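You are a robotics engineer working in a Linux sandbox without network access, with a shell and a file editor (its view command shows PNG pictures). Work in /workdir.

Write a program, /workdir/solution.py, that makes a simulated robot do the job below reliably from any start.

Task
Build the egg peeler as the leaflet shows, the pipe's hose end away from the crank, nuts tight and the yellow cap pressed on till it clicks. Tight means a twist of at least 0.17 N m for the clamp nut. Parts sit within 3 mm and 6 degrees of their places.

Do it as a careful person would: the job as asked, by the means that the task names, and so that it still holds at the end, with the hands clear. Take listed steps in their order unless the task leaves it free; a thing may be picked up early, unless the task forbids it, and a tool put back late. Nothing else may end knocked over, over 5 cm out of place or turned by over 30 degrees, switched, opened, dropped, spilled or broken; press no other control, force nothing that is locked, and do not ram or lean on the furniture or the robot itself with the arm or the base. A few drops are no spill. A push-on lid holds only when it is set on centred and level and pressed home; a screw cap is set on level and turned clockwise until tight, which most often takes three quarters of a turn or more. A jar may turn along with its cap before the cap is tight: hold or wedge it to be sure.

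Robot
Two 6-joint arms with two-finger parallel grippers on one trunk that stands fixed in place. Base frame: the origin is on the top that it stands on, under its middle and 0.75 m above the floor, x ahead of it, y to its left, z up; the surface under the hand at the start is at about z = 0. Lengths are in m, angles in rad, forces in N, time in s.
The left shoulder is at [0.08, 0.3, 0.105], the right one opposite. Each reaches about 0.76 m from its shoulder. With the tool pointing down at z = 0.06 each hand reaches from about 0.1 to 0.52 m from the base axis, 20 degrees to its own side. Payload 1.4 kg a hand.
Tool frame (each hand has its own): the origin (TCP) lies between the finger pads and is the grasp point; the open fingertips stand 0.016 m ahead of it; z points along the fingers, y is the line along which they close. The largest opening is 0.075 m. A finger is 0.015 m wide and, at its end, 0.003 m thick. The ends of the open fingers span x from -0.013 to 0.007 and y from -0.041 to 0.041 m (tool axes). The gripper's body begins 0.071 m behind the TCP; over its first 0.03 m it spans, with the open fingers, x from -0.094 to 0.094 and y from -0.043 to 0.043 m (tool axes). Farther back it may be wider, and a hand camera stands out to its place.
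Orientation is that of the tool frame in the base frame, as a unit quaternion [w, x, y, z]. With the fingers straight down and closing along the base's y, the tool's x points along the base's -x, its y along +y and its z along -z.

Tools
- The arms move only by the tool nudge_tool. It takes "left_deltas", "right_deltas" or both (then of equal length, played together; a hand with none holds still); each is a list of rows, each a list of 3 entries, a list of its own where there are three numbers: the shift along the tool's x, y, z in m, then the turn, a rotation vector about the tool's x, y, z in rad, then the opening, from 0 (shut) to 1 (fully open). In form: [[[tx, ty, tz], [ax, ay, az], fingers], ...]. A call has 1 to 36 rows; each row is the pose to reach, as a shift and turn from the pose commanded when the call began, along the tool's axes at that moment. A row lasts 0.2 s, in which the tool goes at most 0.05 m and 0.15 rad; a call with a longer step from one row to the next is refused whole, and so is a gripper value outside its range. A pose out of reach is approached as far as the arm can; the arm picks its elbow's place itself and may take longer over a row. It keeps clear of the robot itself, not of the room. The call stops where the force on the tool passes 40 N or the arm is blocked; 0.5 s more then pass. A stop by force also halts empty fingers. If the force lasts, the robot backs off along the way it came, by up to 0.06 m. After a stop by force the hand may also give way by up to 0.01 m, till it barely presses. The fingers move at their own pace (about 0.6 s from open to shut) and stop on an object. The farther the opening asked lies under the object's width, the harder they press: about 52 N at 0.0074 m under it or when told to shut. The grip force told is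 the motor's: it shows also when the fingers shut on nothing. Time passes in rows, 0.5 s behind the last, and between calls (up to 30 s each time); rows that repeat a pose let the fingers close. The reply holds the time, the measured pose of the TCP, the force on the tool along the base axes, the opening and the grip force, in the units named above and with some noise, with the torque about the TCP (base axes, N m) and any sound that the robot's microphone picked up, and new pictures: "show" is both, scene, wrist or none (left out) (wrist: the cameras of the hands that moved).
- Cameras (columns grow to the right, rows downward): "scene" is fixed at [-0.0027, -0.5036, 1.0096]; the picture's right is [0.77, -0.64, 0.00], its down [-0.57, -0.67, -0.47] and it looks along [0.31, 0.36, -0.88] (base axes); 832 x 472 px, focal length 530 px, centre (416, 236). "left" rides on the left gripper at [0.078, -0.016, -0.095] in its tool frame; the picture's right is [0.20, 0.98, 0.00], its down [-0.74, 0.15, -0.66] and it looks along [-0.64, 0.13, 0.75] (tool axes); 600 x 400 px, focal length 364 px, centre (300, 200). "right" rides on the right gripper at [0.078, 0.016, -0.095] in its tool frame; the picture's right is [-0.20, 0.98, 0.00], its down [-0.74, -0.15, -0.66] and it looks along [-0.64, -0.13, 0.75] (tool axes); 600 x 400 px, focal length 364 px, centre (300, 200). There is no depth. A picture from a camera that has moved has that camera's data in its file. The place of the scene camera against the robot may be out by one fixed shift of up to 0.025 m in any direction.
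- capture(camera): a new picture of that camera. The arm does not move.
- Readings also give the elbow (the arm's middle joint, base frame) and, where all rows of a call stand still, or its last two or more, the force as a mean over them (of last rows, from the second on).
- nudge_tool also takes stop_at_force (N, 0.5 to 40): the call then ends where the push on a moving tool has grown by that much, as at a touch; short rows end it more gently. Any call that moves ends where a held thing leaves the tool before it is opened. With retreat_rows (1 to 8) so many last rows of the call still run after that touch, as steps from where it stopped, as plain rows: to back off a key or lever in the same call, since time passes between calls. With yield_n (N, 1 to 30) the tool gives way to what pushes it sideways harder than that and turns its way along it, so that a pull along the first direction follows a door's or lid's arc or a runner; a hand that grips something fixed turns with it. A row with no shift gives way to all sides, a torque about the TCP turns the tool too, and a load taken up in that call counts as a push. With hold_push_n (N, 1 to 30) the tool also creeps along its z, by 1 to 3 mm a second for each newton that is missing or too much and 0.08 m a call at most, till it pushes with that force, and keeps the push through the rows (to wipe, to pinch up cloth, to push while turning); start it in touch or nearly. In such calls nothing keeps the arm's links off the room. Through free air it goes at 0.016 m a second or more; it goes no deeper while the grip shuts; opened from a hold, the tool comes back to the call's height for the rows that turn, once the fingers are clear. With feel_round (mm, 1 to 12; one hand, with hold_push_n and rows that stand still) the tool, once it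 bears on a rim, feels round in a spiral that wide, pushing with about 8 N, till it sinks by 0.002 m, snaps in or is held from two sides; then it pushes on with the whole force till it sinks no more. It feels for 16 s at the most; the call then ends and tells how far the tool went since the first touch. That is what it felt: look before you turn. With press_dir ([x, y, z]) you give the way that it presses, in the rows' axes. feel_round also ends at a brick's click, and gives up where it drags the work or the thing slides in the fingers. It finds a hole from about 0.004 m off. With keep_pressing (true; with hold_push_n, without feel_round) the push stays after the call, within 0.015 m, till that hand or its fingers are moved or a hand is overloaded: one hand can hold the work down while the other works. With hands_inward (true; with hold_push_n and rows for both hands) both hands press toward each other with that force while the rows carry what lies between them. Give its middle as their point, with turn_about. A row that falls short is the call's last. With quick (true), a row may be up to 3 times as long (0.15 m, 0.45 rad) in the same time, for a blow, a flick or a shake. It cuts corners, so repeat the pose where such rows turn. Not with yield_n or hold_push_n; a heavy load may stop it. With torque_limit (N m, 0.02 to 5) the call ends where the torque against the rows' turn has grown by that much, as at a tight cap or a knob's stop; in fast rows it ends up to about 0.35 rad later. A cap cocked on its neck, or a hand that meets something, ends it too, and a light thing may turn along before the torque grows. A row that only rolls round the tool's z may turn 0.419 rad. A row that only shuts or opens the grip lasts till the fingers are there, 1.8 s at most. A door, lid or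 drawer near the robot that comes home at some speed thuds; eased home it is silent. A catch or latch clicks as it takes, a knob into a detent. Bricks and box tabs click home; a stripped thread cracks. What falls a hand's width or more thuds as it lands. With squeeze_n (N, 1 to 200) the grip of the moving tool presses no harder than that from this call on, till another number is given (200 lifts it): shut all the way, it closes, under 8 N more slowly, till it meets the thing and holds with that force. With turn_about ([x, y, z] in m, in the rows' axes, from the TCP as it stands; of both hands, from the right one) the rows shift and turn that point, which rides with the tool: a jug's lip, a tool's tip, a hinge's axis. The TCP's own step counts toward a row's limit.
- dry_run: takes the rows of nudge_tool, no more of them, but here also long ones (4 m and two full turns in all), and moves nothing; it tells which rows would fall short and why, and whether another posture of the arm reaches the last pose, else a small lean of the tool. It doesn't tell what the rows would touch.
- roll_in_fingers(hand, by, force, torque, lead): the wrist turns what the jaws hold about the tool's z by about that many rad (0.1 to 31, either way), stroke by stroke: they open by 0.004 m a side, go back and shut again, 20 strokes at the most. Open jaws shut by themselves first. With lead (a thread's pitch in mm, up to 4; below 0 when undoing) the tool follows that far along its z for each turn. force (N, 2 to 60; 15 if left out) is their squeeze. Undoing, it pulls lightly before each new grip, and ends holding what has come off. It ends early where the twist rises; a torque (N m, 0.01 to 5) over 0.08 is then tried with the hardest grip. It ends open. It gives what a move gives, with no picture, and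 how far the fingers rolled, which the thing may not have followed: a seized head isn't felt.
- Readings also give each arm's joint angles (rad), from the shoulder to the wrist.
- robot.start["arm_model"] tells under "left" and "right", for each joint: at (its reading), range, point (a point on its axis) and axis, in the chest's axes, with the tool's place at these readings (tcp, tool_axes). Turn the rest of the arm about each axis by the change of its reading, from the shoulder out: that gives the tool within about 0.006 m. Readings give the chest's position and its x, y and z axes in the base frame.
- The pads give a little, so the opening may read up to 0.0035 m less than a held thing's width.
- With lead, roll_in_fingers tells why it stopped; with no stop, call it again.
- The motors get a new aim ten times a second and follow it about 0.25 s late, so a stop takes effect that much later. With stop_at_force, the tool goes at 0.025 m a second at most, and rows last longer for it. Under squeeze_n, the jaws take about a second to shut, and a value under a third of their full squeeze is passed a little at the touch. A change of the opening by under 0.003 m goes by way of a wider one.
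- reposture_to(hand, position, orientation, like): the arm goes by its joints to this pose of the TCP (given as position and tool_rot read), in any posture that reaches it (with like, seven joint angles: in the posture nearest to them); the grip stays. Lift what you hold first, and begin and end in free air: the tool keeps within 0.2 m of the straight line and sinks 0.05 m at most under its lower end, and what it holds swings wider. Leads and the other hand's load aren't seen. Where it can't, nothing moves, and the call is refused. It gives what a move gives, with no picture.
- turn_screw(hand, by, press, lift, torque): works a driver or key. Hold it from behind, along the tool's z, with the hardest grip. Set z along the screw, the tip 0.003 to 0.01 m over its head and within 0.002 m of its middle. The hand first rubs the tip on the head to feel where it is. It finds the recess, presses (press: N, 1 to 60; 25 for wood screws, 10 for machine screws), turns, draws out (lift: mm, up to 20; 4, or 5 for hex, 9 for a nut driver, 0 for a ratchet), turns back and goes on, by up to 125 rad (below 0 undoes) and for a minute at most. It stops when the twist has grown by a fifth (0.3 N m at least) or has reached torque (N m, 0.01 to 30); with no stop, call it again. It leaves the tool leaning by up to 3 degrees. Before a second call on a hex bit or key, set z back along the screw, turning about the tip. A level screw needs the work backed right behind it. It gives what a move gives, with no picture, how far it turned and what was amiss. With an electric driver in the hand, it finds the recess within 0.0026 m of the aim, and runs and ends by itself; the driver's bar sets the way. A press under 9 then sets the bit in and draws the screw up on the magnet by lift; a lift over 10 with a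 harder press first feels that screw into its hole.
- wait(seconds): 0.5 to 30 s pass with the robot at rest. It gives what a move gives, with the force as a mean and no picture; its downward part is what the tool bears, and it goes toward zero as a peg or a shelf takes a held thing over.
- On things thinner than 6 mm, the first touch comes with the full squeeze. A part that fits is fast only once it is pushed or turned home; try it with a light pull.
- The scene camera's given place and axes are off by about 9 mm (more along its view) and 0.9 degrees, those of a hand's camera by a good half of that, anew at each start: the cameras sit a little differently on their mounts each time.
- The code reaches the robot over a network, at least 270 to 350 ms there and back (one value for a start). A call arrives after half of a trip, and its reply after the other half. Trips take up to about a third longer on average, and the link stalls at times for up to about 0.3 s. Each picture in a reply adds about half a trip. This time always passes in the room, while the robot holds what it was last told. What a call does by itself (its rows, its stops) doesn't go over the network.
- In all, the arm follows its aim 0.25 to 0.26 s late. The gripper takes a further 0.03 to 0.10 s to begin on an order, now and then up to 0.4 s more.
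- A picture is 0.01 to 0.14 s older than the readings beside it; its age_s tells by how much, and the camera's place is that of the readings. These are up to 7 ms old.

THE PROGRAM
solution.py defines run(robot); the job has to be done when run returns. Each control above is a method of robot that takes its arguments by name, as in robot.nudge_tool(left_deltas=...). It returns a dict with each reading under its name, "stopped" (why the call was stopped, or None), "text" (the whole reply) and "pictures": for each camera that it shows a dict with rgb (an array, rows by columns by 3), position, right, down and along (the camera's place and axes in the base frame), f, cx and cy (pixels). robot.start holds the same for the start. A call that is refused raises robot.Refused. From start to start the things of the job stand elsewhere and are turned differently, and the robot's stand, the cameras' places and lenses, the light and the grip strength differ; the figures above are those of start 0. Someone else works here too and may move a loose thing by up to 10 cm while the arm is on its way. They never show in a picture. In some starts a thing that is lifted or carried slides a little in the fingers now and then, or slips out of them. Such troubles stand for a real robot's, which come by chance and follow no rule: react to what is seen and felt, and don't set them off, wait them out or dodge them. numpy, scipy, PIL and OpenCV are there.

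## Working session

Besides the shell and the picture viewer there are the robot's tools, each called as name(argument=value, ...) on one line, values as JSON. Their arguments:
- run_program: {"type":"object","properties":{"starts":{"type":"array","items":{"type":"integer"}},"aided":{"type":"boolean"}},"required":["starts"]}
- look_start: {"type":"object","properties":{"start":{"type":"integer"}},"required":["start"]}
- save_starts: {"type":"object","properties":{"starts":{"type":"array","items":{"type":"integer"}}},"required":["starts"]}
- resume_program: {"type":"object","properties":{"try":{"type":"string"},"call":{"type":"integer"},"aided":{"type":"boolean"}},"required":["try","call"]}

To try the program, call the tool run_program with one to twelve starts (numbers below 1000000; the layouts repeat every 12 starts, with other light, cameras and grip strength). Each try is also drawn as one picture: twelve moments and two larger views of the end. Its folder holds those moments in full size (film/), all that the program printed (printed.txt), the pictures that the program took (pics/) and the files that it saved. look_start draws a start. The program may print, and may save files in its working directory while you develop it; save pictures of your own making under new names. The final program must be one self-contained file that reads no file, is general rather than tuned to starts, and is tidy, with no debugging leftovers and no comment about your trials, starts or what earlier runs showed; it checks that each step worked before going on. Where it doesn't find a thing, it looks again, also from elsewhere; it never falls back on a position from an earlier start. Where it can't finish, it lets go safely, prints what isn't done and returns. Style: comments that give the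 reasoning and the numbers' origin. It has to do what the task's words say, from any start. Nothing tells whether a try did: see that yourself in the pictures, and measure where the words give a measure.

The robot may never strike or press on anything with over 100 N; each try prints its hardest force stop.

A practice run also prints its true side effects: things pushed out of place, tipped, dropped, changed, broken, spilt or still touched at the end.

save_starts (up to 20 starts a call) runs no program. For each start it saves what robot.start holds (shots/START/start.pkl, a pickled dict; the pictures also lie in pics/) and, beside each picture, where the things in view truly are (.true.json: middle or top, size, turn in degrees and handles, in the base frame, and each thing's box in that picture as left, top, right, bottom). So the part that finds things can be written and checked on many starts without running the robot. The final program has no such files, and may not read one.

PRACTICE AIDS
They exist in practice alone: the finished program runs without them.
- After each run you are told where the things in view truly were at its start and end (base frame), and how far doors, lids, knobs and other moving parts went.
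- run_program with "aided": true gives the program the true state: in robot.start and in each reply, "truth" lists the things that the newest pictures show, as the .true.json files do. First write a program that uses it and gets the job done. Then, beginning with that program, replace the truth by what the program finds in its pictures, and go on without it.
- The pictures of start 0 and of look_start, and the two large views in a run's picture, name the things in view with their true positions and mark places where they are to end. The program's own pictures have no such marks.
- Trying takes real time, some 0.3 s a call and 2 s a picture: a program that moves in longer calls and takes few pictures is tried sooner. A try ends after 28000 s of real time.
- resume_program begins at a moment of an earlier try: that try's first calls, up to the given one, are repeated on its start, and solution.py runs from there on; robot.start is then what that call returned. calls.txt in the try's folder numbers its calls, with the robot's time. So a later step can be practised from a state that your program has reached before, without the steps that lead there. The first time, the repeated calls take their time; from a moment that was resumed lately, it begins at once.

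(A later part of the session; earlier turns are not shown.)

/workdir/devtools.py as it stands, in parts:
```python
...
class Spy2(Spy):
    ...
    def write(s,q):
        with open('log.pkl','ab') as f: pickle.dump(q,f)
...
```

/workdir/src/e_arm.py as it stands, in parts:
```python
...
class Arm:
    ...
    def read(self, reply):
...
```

```bash
cd /workdir && cat edit.py && ls && wc -l src/*.py src_old4/*.py e1.py
```

```text
def sub(f,a,b):
    f='/workdir/src/'+f if '/' not in f else f
    s=open(f).read(); assert s.count(a)==1,(f,a,s.count(a)); open(f,'w').write(s.replace(a,b))
def between(f,a,b,new):
    f='/workdir/src/'+f; s=open(f).read(); i=s.index(a); j=s.index(b,i) if b else len(s); open(f,'w').write(s[:i]+new+s[j:])
__pycache__
cal3.pkl
crops.py
dev.py
dev2.py
devtools.py
dims.py
dims2.py
e1.py
edit.py
fr.pkl
fr2.pkl
kin.py
lay.py
lib.py
mock.py
mont.py
o1.txt
o2.txt
pics
runs
shots
show.py
solution.py
src
src_old1
src_old2
src_old3
src_old4
start0
summ.py
t1.py
t10.py
t11.py
t12.py
t13.py
t14.py
t15.py
t16.py
t17.py
t18.py
t19.py
t2.py
t20.py
t21.py
t22.py
t23.py
t24.py
t25.py
t26.py
t27.py
t28.py
t29.py
t3.py
t30.py
t31.py
t32.py
t33.py
t34.py
t35.py
t36.py
t37.py
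t38.py
t39.py
t4.py
t40.py
t41.py
t42.py
t43.py
t44.py
t45.py
t46.py
t47.py
t48.py
t49.py
t5.py
t50.py
t51.py
t52.py
t53.py
t54.py
t6.py
t7.py
t8.py
t9.py
v
vis0.py
   248 src/a_geom.py
   164 src/b_models.py
   349 src/c_vision.py
    71 src/d_kin.py
   162 src/e_arm.py
   224 src/f_scene.py
   155 src/g_reach.py
   200 src/h_motion.py
   249 src/i_survey.py
   277 src/j_hands.py
   241 src/k_fit.py
   117 src/l_job.py
   248 src_old4/a_geom.py
   164 src_old4/b_models.py
   349 src_old4/c_vision.py
    71 src_old4/d_kin.py
   153 src_old4/e_arm.py
   224 src_old4/f_scene.py
   153 src_old4/g_reach.py
   192 src_old4/h_motion.py
   249 src_old4/i_survey.py
   277 src_old4/j_hands.py
   241 src_old4/k_fit.py
   117 src_old4/l_job.py
   283 e1.py
  5178 total
```

```bash
cd /workdir && cat e1.py
```

```text
from edit import *
# ---- arm
sub('src/e_arm.py','''FOOT_TILT = np.array([0, -1.2 * DEG])  # the part of that tilt which every calibration finds
''','''FOOT_TILT = np.array([0, -1.2 * DEG])  # the part of that tilt which every calibration finds
STIFFNESS = np.array([80, 80, 80, 10, 10, 10])  # N m per rad: a joint's torque over its lag behind the aim
''')
sub('src/e_arm.py','''    def ease(self, q):
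        """The joints' ends''','''    def pushing(self, T, force):
        """The posture to aim at so that the load, held up with the tool at T, pushes straight down.
        An aim straight below it would also push sideways, as the wrist is softer than the arm."""
        q = self.joints_for(T)
        heights = (tool_pose(self.hand, q + 1e-3 * np.eye(7, 6)) @ self.hold)[:, 2, 3]
        return q - force * (heights[:6] - heights[6]) / 1e-3 / STIFFNESS

    def ease(self, q):
        """The joints' ends''')
sub('src/e_arm.py','''        self.unsure = False  # whether a stop has left the robot's own aim some millimetres off that''','''        self.unsure = False  # whether a stop or a push may have left the robot's own aim off that''')
sub('src/e_arm.py','''        self.taken_at = None  # and the tool's pose at that time''','''        self.spare = 0.0  # how much wider they can open there
        self.taken_at = None  # the tool's pose when they closed''')
# ---- motion
sub('src/h_motion.py','''        self.play({arm: paced(arm.hand, np.array([joint_angles(arm.hand, arm.aim), arm.joints]), 0.3)})
''','''        self.aim_at(arm, arm.joints, 0.3)
''')
sub('src/h_motion.py','''    def relax(self, arm):''','''    def aim_at(self, arm, q, pace):
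        arm.unsure = True
        return self.play({arm: paced(arm.hand, np.array([joint_angles(arm.hand, arm.aim), q]), pace)})

    def push(self, arm, T, force):
        return self.aim_at(arm, arm.pushing(T, force), 0.18)

    def relax(self, arm):''')
sub('src/h_motion.py','''            if arm.unsure and arm.ease(q) > 0.03:''','''            lag = np.linalg.norm((arm.aim - arm.reading)[:3, 3])
            if (arm.unsure or lag > 2.5 * MM) and arm.ease(q) > 0.05:''')
# ---- grasps
sub('src/g_reach.py','''# direction, the part's width there, and a cost for being off centre or less firm.
Pinch = namedtuple("Pinch", "centre axis width cost")


def pinches(axis, width, centres, cost=0.0):
    first = np.array(centres[0])
    return [Pinch(c, axis, width, cost + 0.025 * np.linalg.norm(c - first)) for c in centres]
''','''# direction, the part's width there, a cost for being off centre or less firm, and how much
# wider than the part the fingers come.
Pinch = namedtuple("Pinch", "centre axis width cost spare")


def pinches(axis, width, centres, cost=0.0, spare=9):
    first = np.array(centres[0])
    return [Pinch(c, axis, width, cost + 0.025 * np.linalg.norm(c - first), spare) for c in centres]
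''')
sub('src/g_reach.py','''for y in (-27, 27)], 1.5),''','''for y in (-27, 27)], 1.5) + pinches(EY, 16.6, [(0, 0, 5)], 1.2, 5),''')
sub('src/g_reach.py','''+ pinches(EZ, 8.3, [(0, 24, -16)], 3),''','''+ pinches(EZ, 8.3, [(0, 24, -16)], 3)
    + pinches(EX, 17.8, [(0, 30, -13)], 2.5),''')
sub('src/g_reach.py','''[(0, 0, -1)]),''','''[(0, 0, 1)]),''')
between('src/g_reach.py','''        tools, self.width, self.cost = [], [], []''','''        angles = np.arange(0, 360, 15) * DEG''','''        found = []
        for pinch in PINCHES[kind]:
            for spin, side in itertools.product(self._spins(kind), BOTH):
                y = side * pinch.axis
                x = across(y)[0]
                fan = spin @ pose(np.c_[x, y, np.cross(x, y)], np.array(pinch.centre) * MM) @ turns(1, self.TILTS)
                for back, cost in ((4, 0), (8, 0.25), (11, 0.8)):  # the tips reach 16 mm less that past the pinch
                    found += [(T, pinch.width * MM, pinch.spare * MM, pinch.cost + cost)
                              for T in fan @ shift(PAD_MIDDLE, 0, -back * MM) if self._fits(kind, T, pinch)]
        tools, self.width, self.spare, self.cost = map(np.array, zip(*found))
''')
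sub('src/g_reach.py','tools[keep][:, None]','tools[:, None]')
between('src/g_reach.py','''    def _fits(kind, T, width):''','''

GRASPS =''','''    def _fits(kind, T, pinch):
        """Whether the gripper misses the part; its fingers have to pass the wheel's handle widely."""
        wider = np.array((0, 8, 16, 24) if kind is WHEEL else (0,))[:, None, None]
        finger = np.vstack(np.vstack([TIP_POINTS, ROOT_POINTS])[::2] + EY * (pinch.width + pinch.spare + wider) / 2 * MM)
        points = np.vstack([finger, finger * [1, -1, 1], BODY_POINTS[:40]])
        return kind.shape.depth(apply(T, points)).max() < (-3 if kind is WHEEL else -1.2) * MM
''')
sub('src/g_reach.py','''Plans keep
    margins, which a part that is in the fingers already may use up."""
    least_room, least_clearance = (0.005, -2.5 * MM) if lenient else (0.05, 1.2 * MM)''','''Plans pay
    dearly for using up their margins; with a part in the fingers already, even less will do."""
    least_room, least_clearance = (0.005, -2.5 * MM) if lenient else (0.025, -1 * MM)''')
sub('src/g_reach.py','''    cost[tuple(index.T)] = (0.7 * tight + 2 * (free < 0) + 10 * np.maximum(0.2 - room, 0) + 2 * (1 + tools[:, 2, 2])
''','''    margins = 0.7 * tight + 2.5 * (free < 1.2 * MM) + 2.5 * (free < 0) + 3 * (room < 0.05)
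    cost[tuple(index.T)] = (margins + 10 * np.maximum(0.2 - room, 0) + 2 * (1 + tools[:, 2, 2])
''')
# ---- scene
sub('src/f_scene.py','''        return found

    def cradled(''','''        if kind is LEAFLET and found:  # its long edges fit as well when it is taken too far to one side
            T = max(found, key=lambda thing: thing.belief).pose
            found += [self.weigh(kind, T @ shift(y=y), views) for y in np.arange(-0.3, 0.31, 0.02)]
        return found

    def cradled(''')
# ---- hands
sub('src/j_hands.py','''Step(CAP, (*SPINDLE_XY, 104), 10, 2.3, 2.3)],  # it rests on its catch''','''Step(CAP, (*SPINDLE_XY, 104), 10, 2.5)],  # it meets its catch there''')
sub('src/j_hands.py','''    higher, and is let go at `release`; by its own weight it comes to lie at `rest`."""''','''    higher, is lowered as far as `release`, and lies at `rest` when the fingers have left it."""''')
between('src/j_hands.py','''# The fingers come square to a part''','''# One carry of a part''','''# The fingers come square to a part with what its pinch has to spare; at a cost, with half of it.
# Where they can't get square to it they come at a slant, and tip it into line as they close.
Approach = namedtuple("Approach", "slant spare cost")
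APPROACHES = [Approach(shift(z=8 * MM) @ turn(EX, angle * DEG) @ shift(z=-8 * MM), spare, cost) for angle, spare, cost
              in ((0, 1, 0), (0, 0.5, 2), (-14, 1.7, 2.5), (14, 1.7, 2.5), (-26, 2.2, 4), (26, 2.2, 4))]

''')
sub('src/j_hands.py','"cost arm grasp approach width stop"','"cost arm grasp approach width spare stop"')
sub('src/j_hands.py','''REGRASP_COST = 3.5
''','')
sub('src/j_hands.py','''class Hands(Lookout):
''','''class Hands(Lookout):

    def __init__(self, robot):
        super().__init__(robot)
        self.regrasps = 0  # since a part was last fitted; each makes the next dearer
''')
sub('src/j_hands.py','''        tools, gaps = GRASPS[kind].tools @ approach.slant, GRASPS[kind].width + approach.spare
''','''        grasps = GRASPS[kind]
        tools, gaps = grasps.tools @ approach.slant, grasps.width + approach.spare * grasps.spare
''')
sub('src/j_hands.py','''        within easy reach of both arms, and some of each alone."""
''','''        within easy reach of both arms, and some of each alone. The table is only known to reach
        as far to the sides as the arms' feet and the trays."""
        sides = [-0.35, 0.35] + [tray.place[1] + 0.15 * side for tray in self.scene.of(TRAY) for side in BOTH]
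''')
sub('src/j_hands.py','''(ground < 9 * MM)
''','''(ground < 9 * MM)
            free &= (X[..., 1].min(1) > min(sides)) & (X[..., 1].max(1) < max(sides)) & (X[..., 0].min(1) > 0.02)
''')
sub('src/j_hands.py','''        stops, via = [], np.zeros(onward.shape, int)
''','''        stops, via, regrasp = [], np.zeros(onward.shape, int), 3.5 + 1.5 * self.regrasps
''')
s=open('src/j_hands.py').read().replace('REGRASP_COST','regrasp'); open('src/j_hands.py','w').write(s)
sub('src/j_hands.py','APPROACHES[way], grasps.width[k], [None','APPROACHES[way], grasps.width[k], grasps.spare[k], [None')
between('src/j_hands.py','''        """The posture that has the tool so much over T.''','''        return q - [0, (1 - share)''','''        """The posture that has the tool so much over T. Where the wrist can't keep it upright, or
        the hand would near its own arm, that height is made by leaning the whole arm back."""
        limit = max(crowding(arm.hand, arm.joints_for(T)) + MM, -4 * MM)
        for share in (1, 0.75, 0.5, 0.25, 0):
            q = arm.joints_for(shift(z=share * height) @ T)
            if arm.ease(q) > 0.03 and not crowding(arm.hand, q) > limit:
                break
''')
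between('src/j_hands.py','''        """Go straight down toward T by strides''','''    def approach(''','''        """Go straight down toward T by strides, till the hand is there or something holds it up;
        tell which. The arm gives by about 2 mm a newton, so a stride also bounds the push."""
        height = arm.tool[2, 3] - T[2, 3]
        while height > 0:
            height = height - stride if height > 1.3 * stride else 0
            if not self.glide(arm, shift(z=height) @ T, 0.12, keep=0) or arm.tool[2, 3] - T[2, 3] > height + 4.5 * MM:
                return False
        return True

    def refit(self, view, thing, reach):
        """A picture tells little of how far away a thin part is, but it can't lie under the ground."""
        hiders = self.scene.hiders(view, thing.pose, thing.kind.radius, [thing] + self.scene.of(TRAY))
        matches = [rate(view, thing.kind, T, hiders, (6, 4, 2.5, 1.5, 0.8), leeway(6, 2, 4, 8))
                   for T in (thing.pose, slid(view, thing.shape, thing.pose, reach, hiders))]
        match = max(matches, key=lambda match: match.score)
        corners = apply(match.pose, thing.shape.corners)
        lowest = corners[corners[:, 2].argmin()]
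        sunk = self.scene.ground(lowest[:2]) - lowest[2] - MM
        if 0 < sunk < 6 * MM:
            sight = match.pose[:3, 3] - view.eye
            raised = rate(view, thing.kind, shift(*sight * sunk / sight[2]) @ match.pose, hiders, (1.5, 0.8),
                          leeway(6, 0.2, 0.3, 8))
            return raised if raised.score > 0.8 * match.score else match
        return match

    def inspect(self, thing, arm, reach):
        """Bring a thing's pose up to date from where the hand is, unless little of it is in sight."""
        match = self.refit(self.look(arm), thing, reach)
        note(" see", thing.kind.name, arm.hand, match.score, match.share, gap_between(match.pose, thing.pose) * U)
        if match.share > 0.12:
            if match.score < 0.33:
                raise Missing(thing)
            thing.pose = match.pose

''')
sub('src/j_hands.py','''            elif crowding(arm.hand, arm.joints_for(T)) < -0.03 or self.can_reach(arm, arm.joints_for(T)):
                return carry
            else:
                arm.setbacks.append(T)
''','''                continue
            arm.opening = min((carry.width + carry.approach.spare * carry.spare) / FULL_GAP, 1)
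            if self.can_reach(arm, arm.joints_for(T)):
                return carry
            arm.setbacks.append(T)
''')
sub('src/j_hands.py','''        self.go(arm, self.over(arm, thing.pose @ carry.grasp, 0.03))
''','''        self.grip(arm, arm.opening * FULL_GAP)  # up here, the fingers sweep nothing along as they narrow
        self.go(arm, self.over(arm, thing.pose @ carry.grasp, 0.03))
''')
sub('src/j_hands.py','''        arm.opening = min((carry.width + carry.approach.spare) / FULL_GAP, 1)
        self.descend''','''        self.descend''')
sub('src/j_hands.py','''        arm.load, arm.width, arm.taken_at, thing.held = thing, arm.gap, arm.tool, True''','''        arm.load, arm.width, arm.spare, arm.taken_at, thing.held = thing, arm.gap, carry.spare, arm.tool, True''')
sub('src/j_hands.py','''        """Open a little and go up."""
        self.relax(arm)
        self.grip(arm, arm.gap + 0.006)
''','''        """Open, by no more than there is room for, and go up."""
        self.relax(arm)
        wide = arm.gap + max(1.3 * arm.spare, 6 * MM)
        self.grip(arm, wide if clearance(self.relief(), arm.tool[None], wide, 1)[0] > 0 else arm.gap + 6 * MM)
''')
sub('src/j_hands.py','''        thing, relief = arm.load, self.relief(arm)
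''','''        thing, relief = arm.load, self.relief(arm)
        self.regrasps += 1
''')
# ---- fitting
between('src/k_fit.py','''    def lower(self, arm, step):''','''    def see_on_seat(''','''    def height(self, arm, step):
        return self.off_seat(step, arm.tool @ arm.hold, 0)[2]

    def along_guide(self, arm, step, height):
        """Like `onto`, but straight under a load that has entered: its guide knows best."""
        return shift(*self.off_seat(step, arm.tool @ arm.hold, 0)[:2]) @ self.onto(arm, step, height)

    def lower(self, arm, step):
        """Lower the load, most gently where it enters, and tell whether it went all the way. If
        its seat is to bear it, it is pushed there with 3.5 N."""
        inside = max(step.entry - 12 * MM, step.release)
        way = self.onto if self.height(arm, step) > step.entry else self.along_guide
        if self.sink(arm, way(arm, step, inside), 5 * MM) \\
                and self.sink(arm, self.along_guide(arm, step, step.release), 12 * MM) \\
                and step.release < step.rest + 5 * MM:
            self.push(arm, self.along_guide(arm, step, step.release), 3.5)
        note(" down", self.off_seat(step, arm.tool @ arm.hold, step.release) * U, arm.force, self.stopped[:60])
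        self.fit_load(self.look(arm))
        off = self.off_seat(step, arm.tool @ arm.hold, step.release)
        return np.linalg.norm(off[:2]) < 5 * MM and off[2] < 4 * MM and np.linalg.norm(off[3:]) < 4 * DEG

    def rub(self, arm, step, way, force):
        """Rub a load that has caught to and fro by 3.5 mm, in the frame's direction `way`, on lines
        less than its play apart, till it drops. Friction has it trail the aim, which makes up for that."""
        top, lag = self.height(arm, step), 3 * MM
        middle, way = self.onto(arm, step, top), self.scene.frame.pose[:3, :3] @ way
        for line in np.array([0, 0, 1.4, 2.8, 4.2, 0, -1.4, -2.8, -4.2]) * MM:
            way = -way
            aside = line * np.cross(way, EZ) * np.sign(way @ self.scene.frame.pose[:3, :2].sum(1))
            if not self.push(arm, shift(*way * (3.5 * MM + lag) + aside) @ middle, force):
                break
            note("   rub", self.off_seat(step, arm.tool @ arm.hold, top) * U, lag / MM, arm.force)
            if self.height(arm, step) < top - 3 * MM:
                break
            lag = np.clip(3.5 * MM + lag - way @ (arm.tool - middle)[:3, 3], MM, 9 * MM)
        self.relax(arm)

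    def insert(self, arm, step):
        for _ in range(3):
            self.line_up(arm, step, self.bring(arm, step))
            for way, force in ((EY, 2.5), (EX, 3.5), (EY, 5), (None, 0)):
                if self.lower(arm, step):
                    return
                off = self.off_seat(step, arm.tool @ arm.hold, 0)
                if way is None or np.linalg.norm(off[3:]) > 6 * DEG or np.linalg.norm(off[:2]) > 7 * MM:
                    break
                self.rub(arm, step, way, force)
            self.relax(arm)
            self.rise(arm, step.entry + 0.012 - self.height(arm, step))
        arm.setbacks.append(self.onto(arm, step, 0))
        raise Trouble(f"the {step.kind.name} does not go onto its seat")

''')
between('src/k_fit.py','''    def press_home(self, cap, step):''','''

STROKE_STEP =''','''    def press_home(self, arm, step):
        """Press the cap on while the fingers keep it level, 3 N harder each time; its catch takes about 11 N."""
        T = self.along_guide(arm, step, self.height(arm, step) - MM)
        for force in range(7, 29, 3):
            self.push(arm, T, force)
            note("  press", force, arm.force, self.off_seat(step, arm.tool @ arm.hold, 0) * U, self.heard, self.stopped[:60])
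            if "snap" in self.heard or "click" in self.heard:
                return
        arm.setbacks.append(T)
        raise Trouble("the cap has not clicked")
''')
sub('src/k_fit.py','np.linalg.norm(off[:3]) < 3 * MM and np.linalg.norm(off[3:]) < 4 * DEG:','np.linalg.norm(off[:3]) < 3 * MM and np.linalg.norm(off[3:]) < 5 * DEG:')
sub('src/k_fit.py',"within the task's 3 mm and well within 6 degrees","within the task's 3 mm and safely within its 6 degrees")
between('src/l_job.py','''            self.let_go(carry.arm)
''','''        thing.seat, thing.pose = step.seat''','''            if step.kind is CAP:
                self.press_home(carry.arm, step)
            self.let_go(carry.arm)
            if step.kind is not CAP:  # its click has told that it is home
                self.check_seat(carry.arm, thing, step)
            self.placed[step], self.regrasps = thing, 0
        thing = self.placed[step]
        if step.kind is NUT:
            self.tighten(thing, step)
''')
```

```bash
cd /workdir && cat > edit.py <<'EOF'
def _p(f): return '/workdir/src/'+f if '/' not in f else '/workdir/'+f
def sub(f,a,b):
    f=_p(f)
    s=open(f).read(); assert s.count(a)==1,(f,a,s.count(a)); open(f,'w').write(s.replace(a,b))
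def between(f,a,b,new):
    f=_p(f); s=open(f).read(); i=s.index(a); j=s.index(b,i) if b else len(s); open(f,'w').write(s[:i]+new+s[j:])
EOF
rm -r src; cp -r src_old4 src; python e1.py && cat src/e_arm.py src/g_reach.py src/h_motion.py
```

```text
# ---------------------------------------------------------------- one arm and its calibration

def sag(hand, q):
    """How far the joints give under the arm's weight, unseen by the motors. The masses (kg) are
    estimates; the give (degrees per N m) was fitted to camera measurements along with them."""
    shoulder, elbow, pitch, wrist = np.moveaxis(skeleton(hand, q), -2, 0)
    T = tool_pose(hand, q)
    gripper = T[..., :3, 3] + T[..., :3, :3] @ np.array([-0.04, 0, -0.11])
    masses = [((shoulder + elbow) / 2, 1.0), ((elbow + pitch) / 2, 1.0), (wrist, 0.6), (gripper, 0.9)]
    outward = turns(2, q[..., 0])[..., :3, 0]
    moments = [sum(mass * ((X - joint) * outward).sum(-1) for X, mass in masses[k:])
               for k, joint in enumerate((shoulder, elbow, pitch))]
    twist = np.cross(gripper - wrist, -0.9 * EZ)
    yaw_axis = (turns(2, q[..., 0]) @ turns(1, q[..., 1:4].sum(-1)))[..., :3, 0]
    moments += [(twist * yaw_axis).sum(-1), (twist * T[..., :3, 2]).sum(-1)]
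    return np.stack([0 * moments[0], *moments], -1) * 9.8 * DEG * np.array([0, 0.08, 0.07, 0.24, 1.18, 2.7])


# What is calibrated for each arm, and how much it is expected to be off: the zeros of the six
# joints, the camera's mount (shift and turn), and the shift and tilt of the arm's foot.
ERROR_SPREAD = np.r_[np.array([0.5, 0.4, 0.4, 3, 2.2, 3]) * DEG, [0.5 * MM] * 3, [0.25 * DEG] * 3,
                     [2.5 * MM] * 3, [0.35 * DEG] * 2]
FOOT_TILT = np.array([0, -1.2 * DEG])  # the part of that tilt which every calibration finds
STIFFNESS = np.array([80, 80, 80, 10, 10, 10])  # N m per rad: a joint's torque over its lag behind the aim


class Arm:
    """The state of one arm. `joints` and `aim` are in the motors' terms, which are some degrees
    off; `true_tool` and `joints_for` translate between those and true poses."""

    def __init__(self, hand, start):
        self.hand = hand
        self.read(start)
        self.aim = self.reading
        self.unsure = False  # whether a stop or a push may have left the robot's own aim off that
        self.first_joints = self.joints
        self.measured_mount = camera_mount(hand)
        self.set_errors(np.zeros(len(ERROR_SPREAD)))
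        self.opening = 1.0
        self.load = None  # the thing in the fingers
        self.hold = None  # its pose in the tool frame
        self.width = 0.0  # the opening at which they closed on it
        self.spare = 0.0  # how much wider they can open there
        self.taken_at = None  # the tool's pose when they closed
        self.setbacks = []  # tool poses at which something did not work

    def read(self, reply):
        w, x, y, z = reply[self.hand + "_tool_rot"]
        R = Rotation.from_quat([x, y, z, w]).as_matrix()
        picture = reply.get("pictures", {}).get(self.hand)
        if picture is not None:  # the camera's axes are told with one more digit than the tool's
            axes = np.transpose([picture["right"], picture["down"], picture["along"]])
            R = Rotation.from_matrix(axes).as_matrix() @ camera_mount(self.hand)[:3, :3].T
        self.reading = pose(R, reply[self.hand + "_position"])
        self.joints = joint_angles(self.hand, self.reading)
        self.motors = reply[self.hand + "_joint angles"]
        self.gap = reply[self.hand + "_finger_gap"]
        self.force = np.array(reply[self.hand + "_contact_force"])
        self.torque = np.array(reply[self.hand + "_wrist_torque"])

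    def set_errors(self, errors):
        self.errors = errors
        errors = errors * ERROR_SPREAD
        self.zeros = errors[:6]
        self.mount = nudged(self.measured_mount, errors[6:12])
        self.foot = pose(rot(np.r_[FOOT_TILT + errors[15:], 0]))
        # The readings are true, within millimetres, for the TCP in its starting posture.
        off = tool_pose(self.hand, self.first_joints) - self.true_tool(self.first_joints)
        self.foot[:3, 3] = off[:3, 3] + errors[12:15]

    def true_tool(self, q):
        return self.foot @ tool_pose(self.hand, q + self.zeros + sag(self.hand, q))

    def joints_for(self, T):
        q = joint_angles(self.hand, inv(self.foot) @ T) - self.zeros
        return q - sag(self.hand, q)

    def pushing(self, T, force):
        """The posture to aim at so that the load, held up with the tool at T, pushes straight down.
        An aim straight below it would also push sideways, as the wrist is softer than the arm."""
        q = self.joints_for(T)
        heights = (tool_pose(self.hand, q + 1e-3 * np.eye(7, 6)) @ self.hold)[:, 2, 3]
        return q - force * (heights[:6] - heights[6]) / 1e-3 / STIFFNESS

    def ease(self, q):
        """The joints' ends hold both for what the motors count and for where the joints truly
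        stand; the latter may use 0.02 of the 0.035 rad that the stated ranges keep in hand."""
        return np.minimum(ease(q), ease(joint_angles(self.hand, self.true_tool(q))) + 0.02)

    @property
    def tool(self):
        return self.true_tool(self.joints)

    def reluctance(self, tools):
        """A cost for poses within some 3 cm and 15 degrees of one that has failed, or under it."""
        cost = np.zeros(len(tools))
        for T in self.setbacks:
            scale = np.array([[0.37, 0.37, 0.37, size] for size in (0.03, 0.03, 0.15)])
            apart = (((tools - T)[:, :3] / scale) ** 2).sum((1, 2))
            cost += 5 * np.exp(-apart)
        return cost

    @property
    def grips(self):
        """Whether shut fingers have anything between them; the thinnest part is 3.8 mm."""
        return self.gap > 1.2 * MM

    def held(self, view):
        """The load as something that hides part of a view."""
        return [(self.load.shape, view.tool @ self.hold)] if self.load else []

    def load_points(self):
        return None if self.load is None else apply(self.hold, self.load.shape.edges[::4, :3])


Sighting = namedtuple("Sighting", "arm joints seen weight")


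def sighting(view, match):
    """The frame as one picture shows it."""
    # 0.4 mm and 0.12 degrees are what the model of the arm leaves unexplained.
    variance = np.linalg.inv(match.certainty + leeway(30, 30, 6, 10)) \
        + np.linalg.inv(leeway(0.4, 0.4, 0.12, 0.12))
    weight = np.linalg.cholesky(np.linalg.inv(variance)).T
    return Sighting(view.arm, view.joints, inv(view.pose) @ match.pose, weight)


def calibrate(arms, sightings):
    """Find the arms' errors with which all sightings agree on where the frame stands, flat on the
    table, and return that place. Weights fall with the residual, so that a wrong sighting
    does little harm."""
    joints, seen, weights = (np.array([getattr(s, name) for s in sightings])
                             for name in ("joints", "seen", "weight"))
    n = len(ERROR_SPREAD) * len(arms)

    def frame_poses(x):
        found = np.zeros_like(seen)
        for arm, errors in zip(arms, np.split(x[:n], len(arms))):
            arm.set_errors(errors)
            own = np.array([s.arm is arm for s in sightings])
            found[own] = arm.true_tool(joints[own]) @ arm.mount @ seen[own]
        return found

    def residuals(x):
        found = frame_poses(x)
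        off = np.c_[found[:, :3, 3] - [*x[n:n + 2] * MM, 0], rotvec(found[:, :3, :3] @ rot(-EZ * x[-1] * DEG))]
        return np.r_[(weights @ off[..., None]).ravel(), x[:n]]

    x = np.concatenate([arm.errors for arm in arms])
    first = frame_poses(x)[0]
    x = np.r_[x, first[:2, 3] / MM, heading(first[:, 0]) / DEG]
    for round_ in range(7):
        r = residuals(x)
        if round_ < 2:
            J = np.transpose([(residuals(x + 0.01 * e) - r) / 0.01 for e in np.eye(len(x))])
        worst = np.linalg.norm(r[:-n].reshape(-1, 6), axis=1)
        w = np.r_[np.repeat(1 / (1 + (worst / 4) ** 2 * (round_ > 0)), 6), np.ones(n)]
        x = x - np.linalg.solve((J.T * w) @ J, (J.T * w) @ r)
    frame_poses(x)
    return shift(*x[-3:-1] * MM) @ turn(EZ, x[-1] * DEG)


# ---------------------------------------------------------------- room for the gripper

FULL_GAP = 0.075
PAD_MIDDLE = 2 * MM  # near their tips, the middle of the pads lies so far along the tool's -x


def points_along(corners, pairs, step):
    ends = np.array(corners, float)[np.array(pairs)]
    return np.vstack([np.linspace(a, b, int(np.linalg.norm(a - b) / step) + 2) for a, b in ends]) * MM


TIP_POINTS = points_along(FINGER_TIP, [(0, 1), (2, 3), (0, 4), (1, 5), (2, 6), (3, 7)], 3.5)
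ROOT_POINTS = points_along(FINGER_ROOT + [(-12, 5.7, -12), (-38, 20, -70)],
                           [(0, 4), (1, 5), (2, 6), (3, 7), (8, 9)], 7)
# The body as the data sheet gives it, and the wrist behind it, both 8 mm small sideways.
BODY_POINTS = MM * np.array([*itertools.product(np.linspace(-86, 86, 10), (-35, -12, 12, 35), (-71,)),
                             *itertools.product((-88, -44, 0, 44, 92), (-38, 38), (-100, -125)),
                             *itertools.product((-84, -4), (-40, 40), (-150, -195))])


def placed(tools, points):
    tools = np.float32(tools)
    return np.float32(points) @ np.swapaxes(tools[..., :3, :3], -1, -2) + tools[..., None, :3, 3]


def clearance(relief, tools, gap, widen, load=None):
    """How high the gripper and its load are over all that stands within `widen` mm of them.
    Where its points are sparser, the relief is widened further to close the gaps."""
    found = [relief.clearance(placed(tools, BODY_POINTS), widen + 10)]
    for side in BOTH:
        finger = tools.copy()
        finger[..., :3, 3] += tools[..., :3, 1] * side * np.asarray(gap)[..., None] / 2
        found += [relief.clearance(placed(finger, TIP_POINTS * [1, side, 1]), widen),
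                  relief.clearance(placed(finger, ROOT_POINTS * [1, side, 1]), widen + 2)]
    if load is not None:
        found.append(relief.clearance(placed(tools, load), widen + 2))
    return np.min(found, axis=0)


def arm_clearance(relief, hand, q):
    """The same for the wrist's joints and the lower half of the forearm, taken as 5 cm thick all round."""
    _, elbow, pitch, wrist = np.moveaxis(skeleton(hand, q), -2, 0)
    return relief.clearance(np.stack([wrist, pitch, 0.6 * pitch + 0.4 * elbow], -2), 50) - 0.05


def crowding(hand, q):
    """How much nearer than is comfortable (m) the arm is to the mast, or the hand to its own
    column and upper arm. Below these distances the robot's dry runs begin to refuse poses."""
    shoulder, elbow, pitch, wrist = np.moveaxis(skeleton(hand, q), -2, 0)
    X = placed(tool_pose(hand, q), MM * np.array([(0, -38, 0), (0, 38, 0), (-70, -38, -60), (-70, 38, -60),
                                                  (-44, 0, -110), (80, -25, -90), (80, 25, -90)]))
    keep = MM * np.array([85, 85, 85, 85, 148, 80, 80])
    arm = [BASE[hand] + 0 * shoulder, shoulder, 0.7 * shoulder + 0.3 * elbow, 0.4 * shoulder + 0.6 * elbow]
    own = [(keep - np.linalg.norm(X - point[..., None, :], axis=-1)).max(-1) for point in arm]
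    forearm = np.linalg.norm(np.linspace(elbow, pitch, 7)[..., :2], axis=-1).min(0)
    gripper = np.linalg.norm([wrist[..., :2], X[..., 4, :2]], axis=-1).min(0)
    return np.max([*own, 0.075 - forearm, 0.095 - gripper], axis=0)


# ---------------------------------------------------------------- grasps

# A pinch is a line through a part on which the pads can close: a point of it (mm), its
# direction, the part's width there, a cost for being off centre or less firm, and how much
# wider than the part the fingers come.
Pinch = namedtuple("Pinch", "centre axis width cost spare")


def pinches(axis, width, centres, cost=0.0, spare=9):
    first = np.array(centres[0])
    return [Pinch(c, axis, width, cost + 0.025 * np.linalg.norm(c - first), spare) for c in centres]


PINCHES = {
    PAN: pinches(EY, 54, [(x, 0, 5) for x in (0, -14, 14, -28, 28)]),
    BLOCK: pinches(EX, 17.9, [(0, y, z) for y in (0, -6, 6) for z in (4, -4)])
    + pinches(EX, 17.9, [(0, y, 4) for y in (-27, 27)], 1.5) + pinches(EY, 16.6, [(0, 0, 5)], 1.2, 5),
    DRIVE: pinches(EY, 24, [(x, 0, 0) for x in (8, -6, 22, -20, 36)]),
    IDLER: pinches(EY, 24, [(x, 0, 0) for x in (4, -10, 18, -24, 32)]),
    CLAMP: pinches(EX, 7.7, [(0, 0, z) for z in (0, 8, 18)])
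    + pinches(EY, 22.6, [(0, 0, z) for z in (4, 16, 26)], 2) + pinches(EZ, 8.3, [(0, 24, -16)], 3)
    + pinches(EX, 17.8, [(0, 30, -13)], 2.5),
    NUT: pinches(EY, 22.8, [(0, 0, 0)]) + pinches(EZ, 14, [(0, 0, 0)], 2),
    GUARD: pinches(EY, 3.8, [(x, 0, 10) for x in (0, -14, 14, -28, 28)])
    + pinches(EZ, 41.6, [(x, 0, 0) for x in (0, 20, 40)], 1),
    SPACER: pinches(EY, 22, [(0, 0, z) for z in (3, 0, 7)]),
    WHEEL: pinches(EY, 23.8, [(0, 0, 5)]) + pinches(EZ, 8, [(-30, 0, -6)], 3),
    CAP: pinches(EY, 19.8, [(0, 0, 1)]),
    PIPE: pinches(EY, 12, [(x, 0, 0) for x in (-12, 2, -26, 16, -40)]),
}


class Grasps:
    """All ways to hold a kind of part: tool poses in its frame, as [grasp, symmetry]. The same
    grasp may be taken under one symmetry and given up under another."""

    TILTS = np.arange(0, 360, 10) * DEG

    def __init__(self, kind):
        found = []
        for pinch in PINCHES[kind]:
            for spin, side in itertools.product(self._spins(kind), BOTH):
                y = side * pinch.axis
                x = across(y)[0]
                fan = spin @ pose(np.c_[x, y, np.cross(x, y)], np.array(pinch.centre) * MM) @ turns(1, self.TILTS)
                for back, cost in ((4, 0), (8, 0.25), (11, 0.8)):  # the tips reach 16 mm less that past the pinch
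                    found += [(T, pinch.width * MM, pinch.spare * MM, pinch.cost + cost)
                              for T in fan @ shift(PAD_MIDDLE, 0, -back * MM) if self._fits(kind, T, pinch)]
        tools, self.width, self.spare, self.cost = map(np.array, zip(*found))
        angles = np.arange(0, 360, 15) * DEG
        spins = [np.eye(4)] if kind.spin is None else turns(int(kind.spin.argmax()), angles)
        self.symmetries = np.array([spin @ twin for twin in kind.twins for spin in spins])
        self.tools = self.symmetries @ tools[:, None]

    @staticmethod
    def _spins(kind):
        """The wheel's hub is round, but its handle makes each way of closing on it another grasp."""
        return turns(2, np.arange(0, 180, 15) * DEG) if kind is WHEEL else [np.eye(4)]

    @staticmethod
    def _fits(kind, T, pinch):
        """Whether the gripper misses the part; its fingers have to pass the wheel's handle widely."""
        wider = np.array((0, 8, 16, 24) if kind is WHEEL else (0,))[:, None, None]
        finger = np.vstack(np.vstack([TIP_POINTS, ROOT_POINTS])[::2] + EY * (pinch.width + pinch.spare + wider) / 2 * MM)
        points = np.vstack([finger, finger * [1, -1, 1], BODY_POINTS[:40]])
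        return kind.shape.depth(apply(T, points)).max() < (-3 if kind is WHEEL else -1.2) * MM


GRASPS = {kind: Grasps(kind) for kind in PARTS}


def grasp_costs(arm, T, tools, gaps, relief, rise, lenient=False):
    """What it costs this arm to have its tool at T @ tools [grasp, symmetry], opened by gaps
    [grasp]; infinite where the hand has no room, or can't also be `rise` higher. Plans pay
    dearly for using up their margins; with a part in the fingers already, even less will do."""
    least_room, least_clearance = (0.005, -2.5 * MM) if lenient else (0.025, -1 * MM)
    cost = np.full(tools.shape[:2], np.inf)
    up = T[2, :3] @ tools[..., :3, :3]
    index = np.argwhere((up[..., 2] < 0.1 * lenient - 0.55) & (np.abs(up[..., 1]) < 0.55))
    tools = T @ tools[tuple(index.T)]
    room = np.full(len(tools), np.inf)
    for raised in (shift(z=rise), np.eye(4)):
        q = arm.joints_for(raised @ tools)
        room = np.minimum(np.minimum(room, ease(q)), ease(joint_angles(arm.hand, raised @ tools)) + 0.02)
        index, tools, room, q = (a[room > least_room] for a in (index, tools, room, q))
    gap = gaps[index[:, 0]]
    free = clearance(relief, tools, gap, 0)
    index, tools, room, q, gap, free = (a[free > least_clearance] for a in (index, tools, room, q, gap, free))
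    tight = sum(clearance(relief, tools, gap, widen) < above * MM for widen, above in ((2, 2), (5, 3.5)))
    margins = 0.7 * tight + 2.5 * (free < 1.2 * MM) + 2.5 * (free < 0) + 3 * (room < 0.05)
    cost[tuple(index.T)] = (margins + 10 * np.maximum(0.2 - room, 0) + 2 * (1 + tools[:, 2, 2])
                            + 6 * tools[:, 2, 1] ** 2 + 150 * np.maximum(crowding(arm.hand, q) + 0.005, 0)
                            + 100 * np.clip(-arm_clearance(relief, arm.hand, q), 0, 0.03) + arm.reluctance(tools))
    return cost


# ---------------------------------------------------------------- moving the arms

class Trouble(Exception):
    """A step did not work out; the job looks again and decides what to do about it."""


class Missing(Trouble):
    """A thing is not where it was thought to be."""

    def __init__(self, thing):
        super().__init__(f"the {thing.kind.name} is not where it was")
        self.thing = thing


class Awkward(Trouble):
    """No grasp has been found that gets a thing to its seat."""

    def __init__(self, thing):
        super().__init__(f"no hand can take the {thing.kind.name}")
        self.thing = thing


ROW_SHIFT, ROW_TURN, MOST_ROWS = 0.047, 0.142, 36  # just inside the limits of nudge_tool
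LIFTED = np.array([0, -0.25, 1.55, 1.35, 0, 0])  # a posture with the hand high over everything


def strides(tools):
    """The lengths of the steps along a path of poses, in rows at full speed."""
    moved = np.linalg.norm(np.diff(tools[..., :3, 3], axis=-2), axis=-1)
    cosine = ((tools[..., 1:, :3, :3] * tools[..., :-1, :3, :3]).sum((-1, -2)) - 1) / 2
    return np.maximum(moved / ROW_SHIFT, np.arccos(np.clip(cosine, -1, 1)) / ROW_TURN)


def through(postures, n):
    """A path with n steps from each posture (along the second last axis) to the next."""
    legs = np.linspace(postures[..., :-1, :], postures[..., 1:, :], n, endpoint=False, axis=-2)
    return np.concatenate([legs.reshape(*postures.shape[:-2], -1, 6), postures[..., -1:, :]], axis=-2)


def straight(A, B, n=12):
    step = gap_between(B, A)
    return np.array([nudged(A, s * step) for s in np.linspace(0, 1, n + 1)])


def paced(hand, path, pace, rows=None):
    """Rows along a path of postures that start and end gently and peak at `pace` of full speed."""
    along = np.r_[0, np.cumsum(strides(tool_pose(hand, path)) + 1e-9)]
    rows = rows or int(1.45 * along[-1] / pace) + 2
    speed = np.r_[np.sin(np.pi * (np.arange(rows) + 0.5) / rows) ** 0.75, 0]  # a last row to come to rest
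    at = along[-1] * np.cumsum(speed) / speed.sum()
    return tool_pose(hand, np.transpose([np.interp(at, along, angles) for angles in path.T]))


def ways_up(q):
    """Postures over q, from q itself to ones that clear everything. An arm that points far
    inward may also have to swing forward, as drawing it back brings the hand to the mast."""
    high = LIFTED + q * [1, 0, 0, 0, 0, 1]
    ways = [(0, 0, 0), (0, 0.1, 0), (0, 0.22, 0), (0, 0.4, 0), (0.2, 0.08, 0), (0.5, 0.1, 0), (1, 0, 0)]
    ways += [(0, 0.15, 0.15), (0, 0.25, 0.4), (0, 0.45, 0.3)] * bool(abs(q[0]) > 1)
    return np.array([q + share * (high - q) - [ahead * np.sign(q[0]), back, 0, 0, 0, 0] for share, back, ahead in ways])


def deltas(rows):
    """The arguments that tell the robot to take each arm through its poses."""
    return {arm.hand + "_deltas": [[T[:3, 3].tolist(), rotvec(T[:3, :3]).tolist(), arm.opening]
                                   for T in inv(arm.aim) @ poses] for arm, poses in rows.items()}


class Rig:
    """The robot's controls. Poses handed to it are true poses; see Arm."""

    def __init__(self, robot):
        self.robot = robot
        self.arms = [Arm(hand, robot.start) for hand in HANDS]
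        self.stopped = ""  # why the last move was cut short
        self.heard = ""  # the sounds since this was last emptied

    def nudge(self, **arguments):
        try:
            reply = self.robot.nudge_tool(**arguments)
        except self.robot.Refused as refusal:
            raise Trouble(f"a move was refused: {refusal}") from None
        for arm in self.arms:
            arm.read(reply)
        self.pictures = reply.get("pictures")
        self.heard += reply.get("heard") or ""
        return reply

    def play(self, rows, show="none", **options):
        """Run rows, given per arm as poses in the motors' terms; tell whether all went through."""
        length = max(len(poses) for poses in rows.values())
        for first in range(0, length, MOST_ROWS):
            part = {arm: poses[np.minimum(np.arange(first, min(first + MOST_ROWS, length)), len(poses) - 1)]
                    for arm, poses in rows.items()}
            reply = self.nudge(show=show, **deltas(part), **options)
            short = [arm for arm in rows if any(key.startswith(arm.hand + " hand out of reach") for key in reply)]
            self.stopped = reply["stopped"] or "out of reach" * bool(short)
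            for arm, poses in part.items():
                arm.aim = poses[-1]
                if reply["stopped"] or arm in short:  # then the robot aims at about where it is
                    arm.aim, arm.unsure = arm.reading, True
            if self.stopped:
                return False
        return True

    def can_reach(self, arm, q):
        """Whether the robot would let the arm go on to this posture; it has limits of its own."""
        path = tool_pose(arm.hand, np.linspace(joint_angles(arm.hand, arm.aim), q, 7)[1:])
        return "fall short" not in self.robot.dry_run(**deltas({arm: path}))["text"]

    def renew_aim(self, arm):
        """Make the robot's aim the one that is counted with here. Only for free air, and for
        postures from which the robot has no cause to change to another."""
        x, y, z, w = Rotation.from_matrix(arm.aim[:3, :3]).as_quat().tolist()
        try:
            arm.read(self.robot.reposture_to(hand=arm.hand, position=arm.aim[:3, 3].tolist(),
                                             orientation=[w, x, y, z], like=arm.motors))
        except self.robot.Refused:
            return
        arm.unsure = False

    def led(self, arm, tools, keep):
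        """Postures for a path that begins at the tool, and ends with a share of the lead that the
        aim has over it. Of that lead, the part that bears the load lasts; friction's is chance."""
        path = arm.joints_for(tools)
        if joint_room(path[1:]).min() < -0.02:
            arm.setbacks.append(tools[-1])
            raise Trouble("a pose is out of reach")
        return path + np.linspace(1, keep, len(path))[:, None] * (joint_angles(arm.hand, arm.aim) - path[0])

    def glide(self, arm, T, pace=0.3, keep=0.5, **options):
        return self.play({arm: paced(arm.hand, self.led(arm, straight(arm.tool, T), keep), pace)}, **options)

    def aim_at(self, arm, q, pace):
        arm.unsure = True
        return self.play({arm: paced(arm.hand, np.array([joint_angles(arm.hand, arm.aim), q]), pace)})

    def push(self, arm, T, force):
        return self.aim_at(arm, arm.pushing(T, force), 0.18)

    def relax(self, arm):
        """Bring the aim back to the hand, so that it presses on nothing."""
        self.aim_at(arm, arm.joints, 0.3)

    def settle(self, arm, T, within):
        """Reach T closely: the joints' friction leaves each move about a millimetre off."""
        for _ in range(4):
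            off = gap_between(T, arm.tool)
            if np.linalg.norm(off[:3]) < within and np.linalg.norm(off[3:]) < 12 * within:
                return
            if not self.glide(arm, T) or np.linalg.norm(arm.force) > 12:
                break
        if np.linalg.norm(gap_between(T, arm.tool)[:3]) > 3.5 * MM:
            note("   settle", gap_between(T, arm.tool) * U, arm.joints * 10, arm.force, arm.torque * 10, self.stopped[:90])
            arm.setbacks.append(T)
            raise Trouble("the hand does not get where it should")

    def route(self, arm, goal, relief):
        """The cheapest of some ways through the air, by its length and by how close it passes."""
        start = joint_angles(arm.hand, arm.aim)
        paths = through(np.array([[start, a, b, goal] for a in ways_up(start) for b in ways_up(goal)]), 12)
        paths = paths[joint_room(paths[:, 2:-2]).min(1) > min(0.01, joint_room(start), joint_room(goal)) - 1e-6]
        tools = arm.true_tool(paths)
        steps = strides(tools)
        load = arm.load_points()
        near, wide = (clearance(relief, tools, arm.gap, widen, load) for widen in (1, 9))
        allowed = np.minimum(near[:, [0, -1]].min(1, keepdims=True), 0) - 1.5 * MM
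        low = np.minimum(wide, tools[..., 2, 3] - 0.06)  # small things may lie where none is known
        risk = np.clip(0.025 - low, 0, 0.04) + 2 * np.maximum(crowding(arm.hand, paths), 0)
        cost = (steps * (1 + 150 * (risk[:, 1:] + risk[:, :-1]))).sum(1) + 1e4 * (near < allowed).any(1)
        if cost.min() >= 1e4:
            arm.setbacks.append(arm.true_tool(goal))
            raise Trouble("there is no clear way")
        return paths[cost.argmin()]

    def travel(self, goals):
        """Move arms through the air; each has a goal posture and a relief to keep clear of."""
        rows = {arm: paced(arm.hand, self.route(arm, *goal), 0.75 if arm.load else 0.95)
                for arm, goal in goals.items()}
        if not self.play(rows):
            for arm, (q, _) in goals.items():
                arm.setbacks.append(arm.true_tool(q))
            raise Trouble("a move was cut short: " + self.stopped)
        for arm, (q, _) in goals.items():
            lag = np.linalg.norm((arm.aim - arm.reading)[:3, 3])
            if (arm.unsure or lag > 2.5 * MM) and arm.ease(q) > 0.05:
                self.renew_aim(arm)

    def grip(self, arm, gap):
        arm.opening = float(np.clip(gap / FULL_GAP, 0, 1))
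        self.play({arm: arm.aim[None]})

    def looks(self, arms):
        self.play({arm: arm.aim[None] for arm in arms}, show="wrist")
        return [View(self.pictures[arm.hand], arm, arm.joints, arm.gap) for arm in arms]

    def look(self, arm):
        return self.looks([arm])[0]
```

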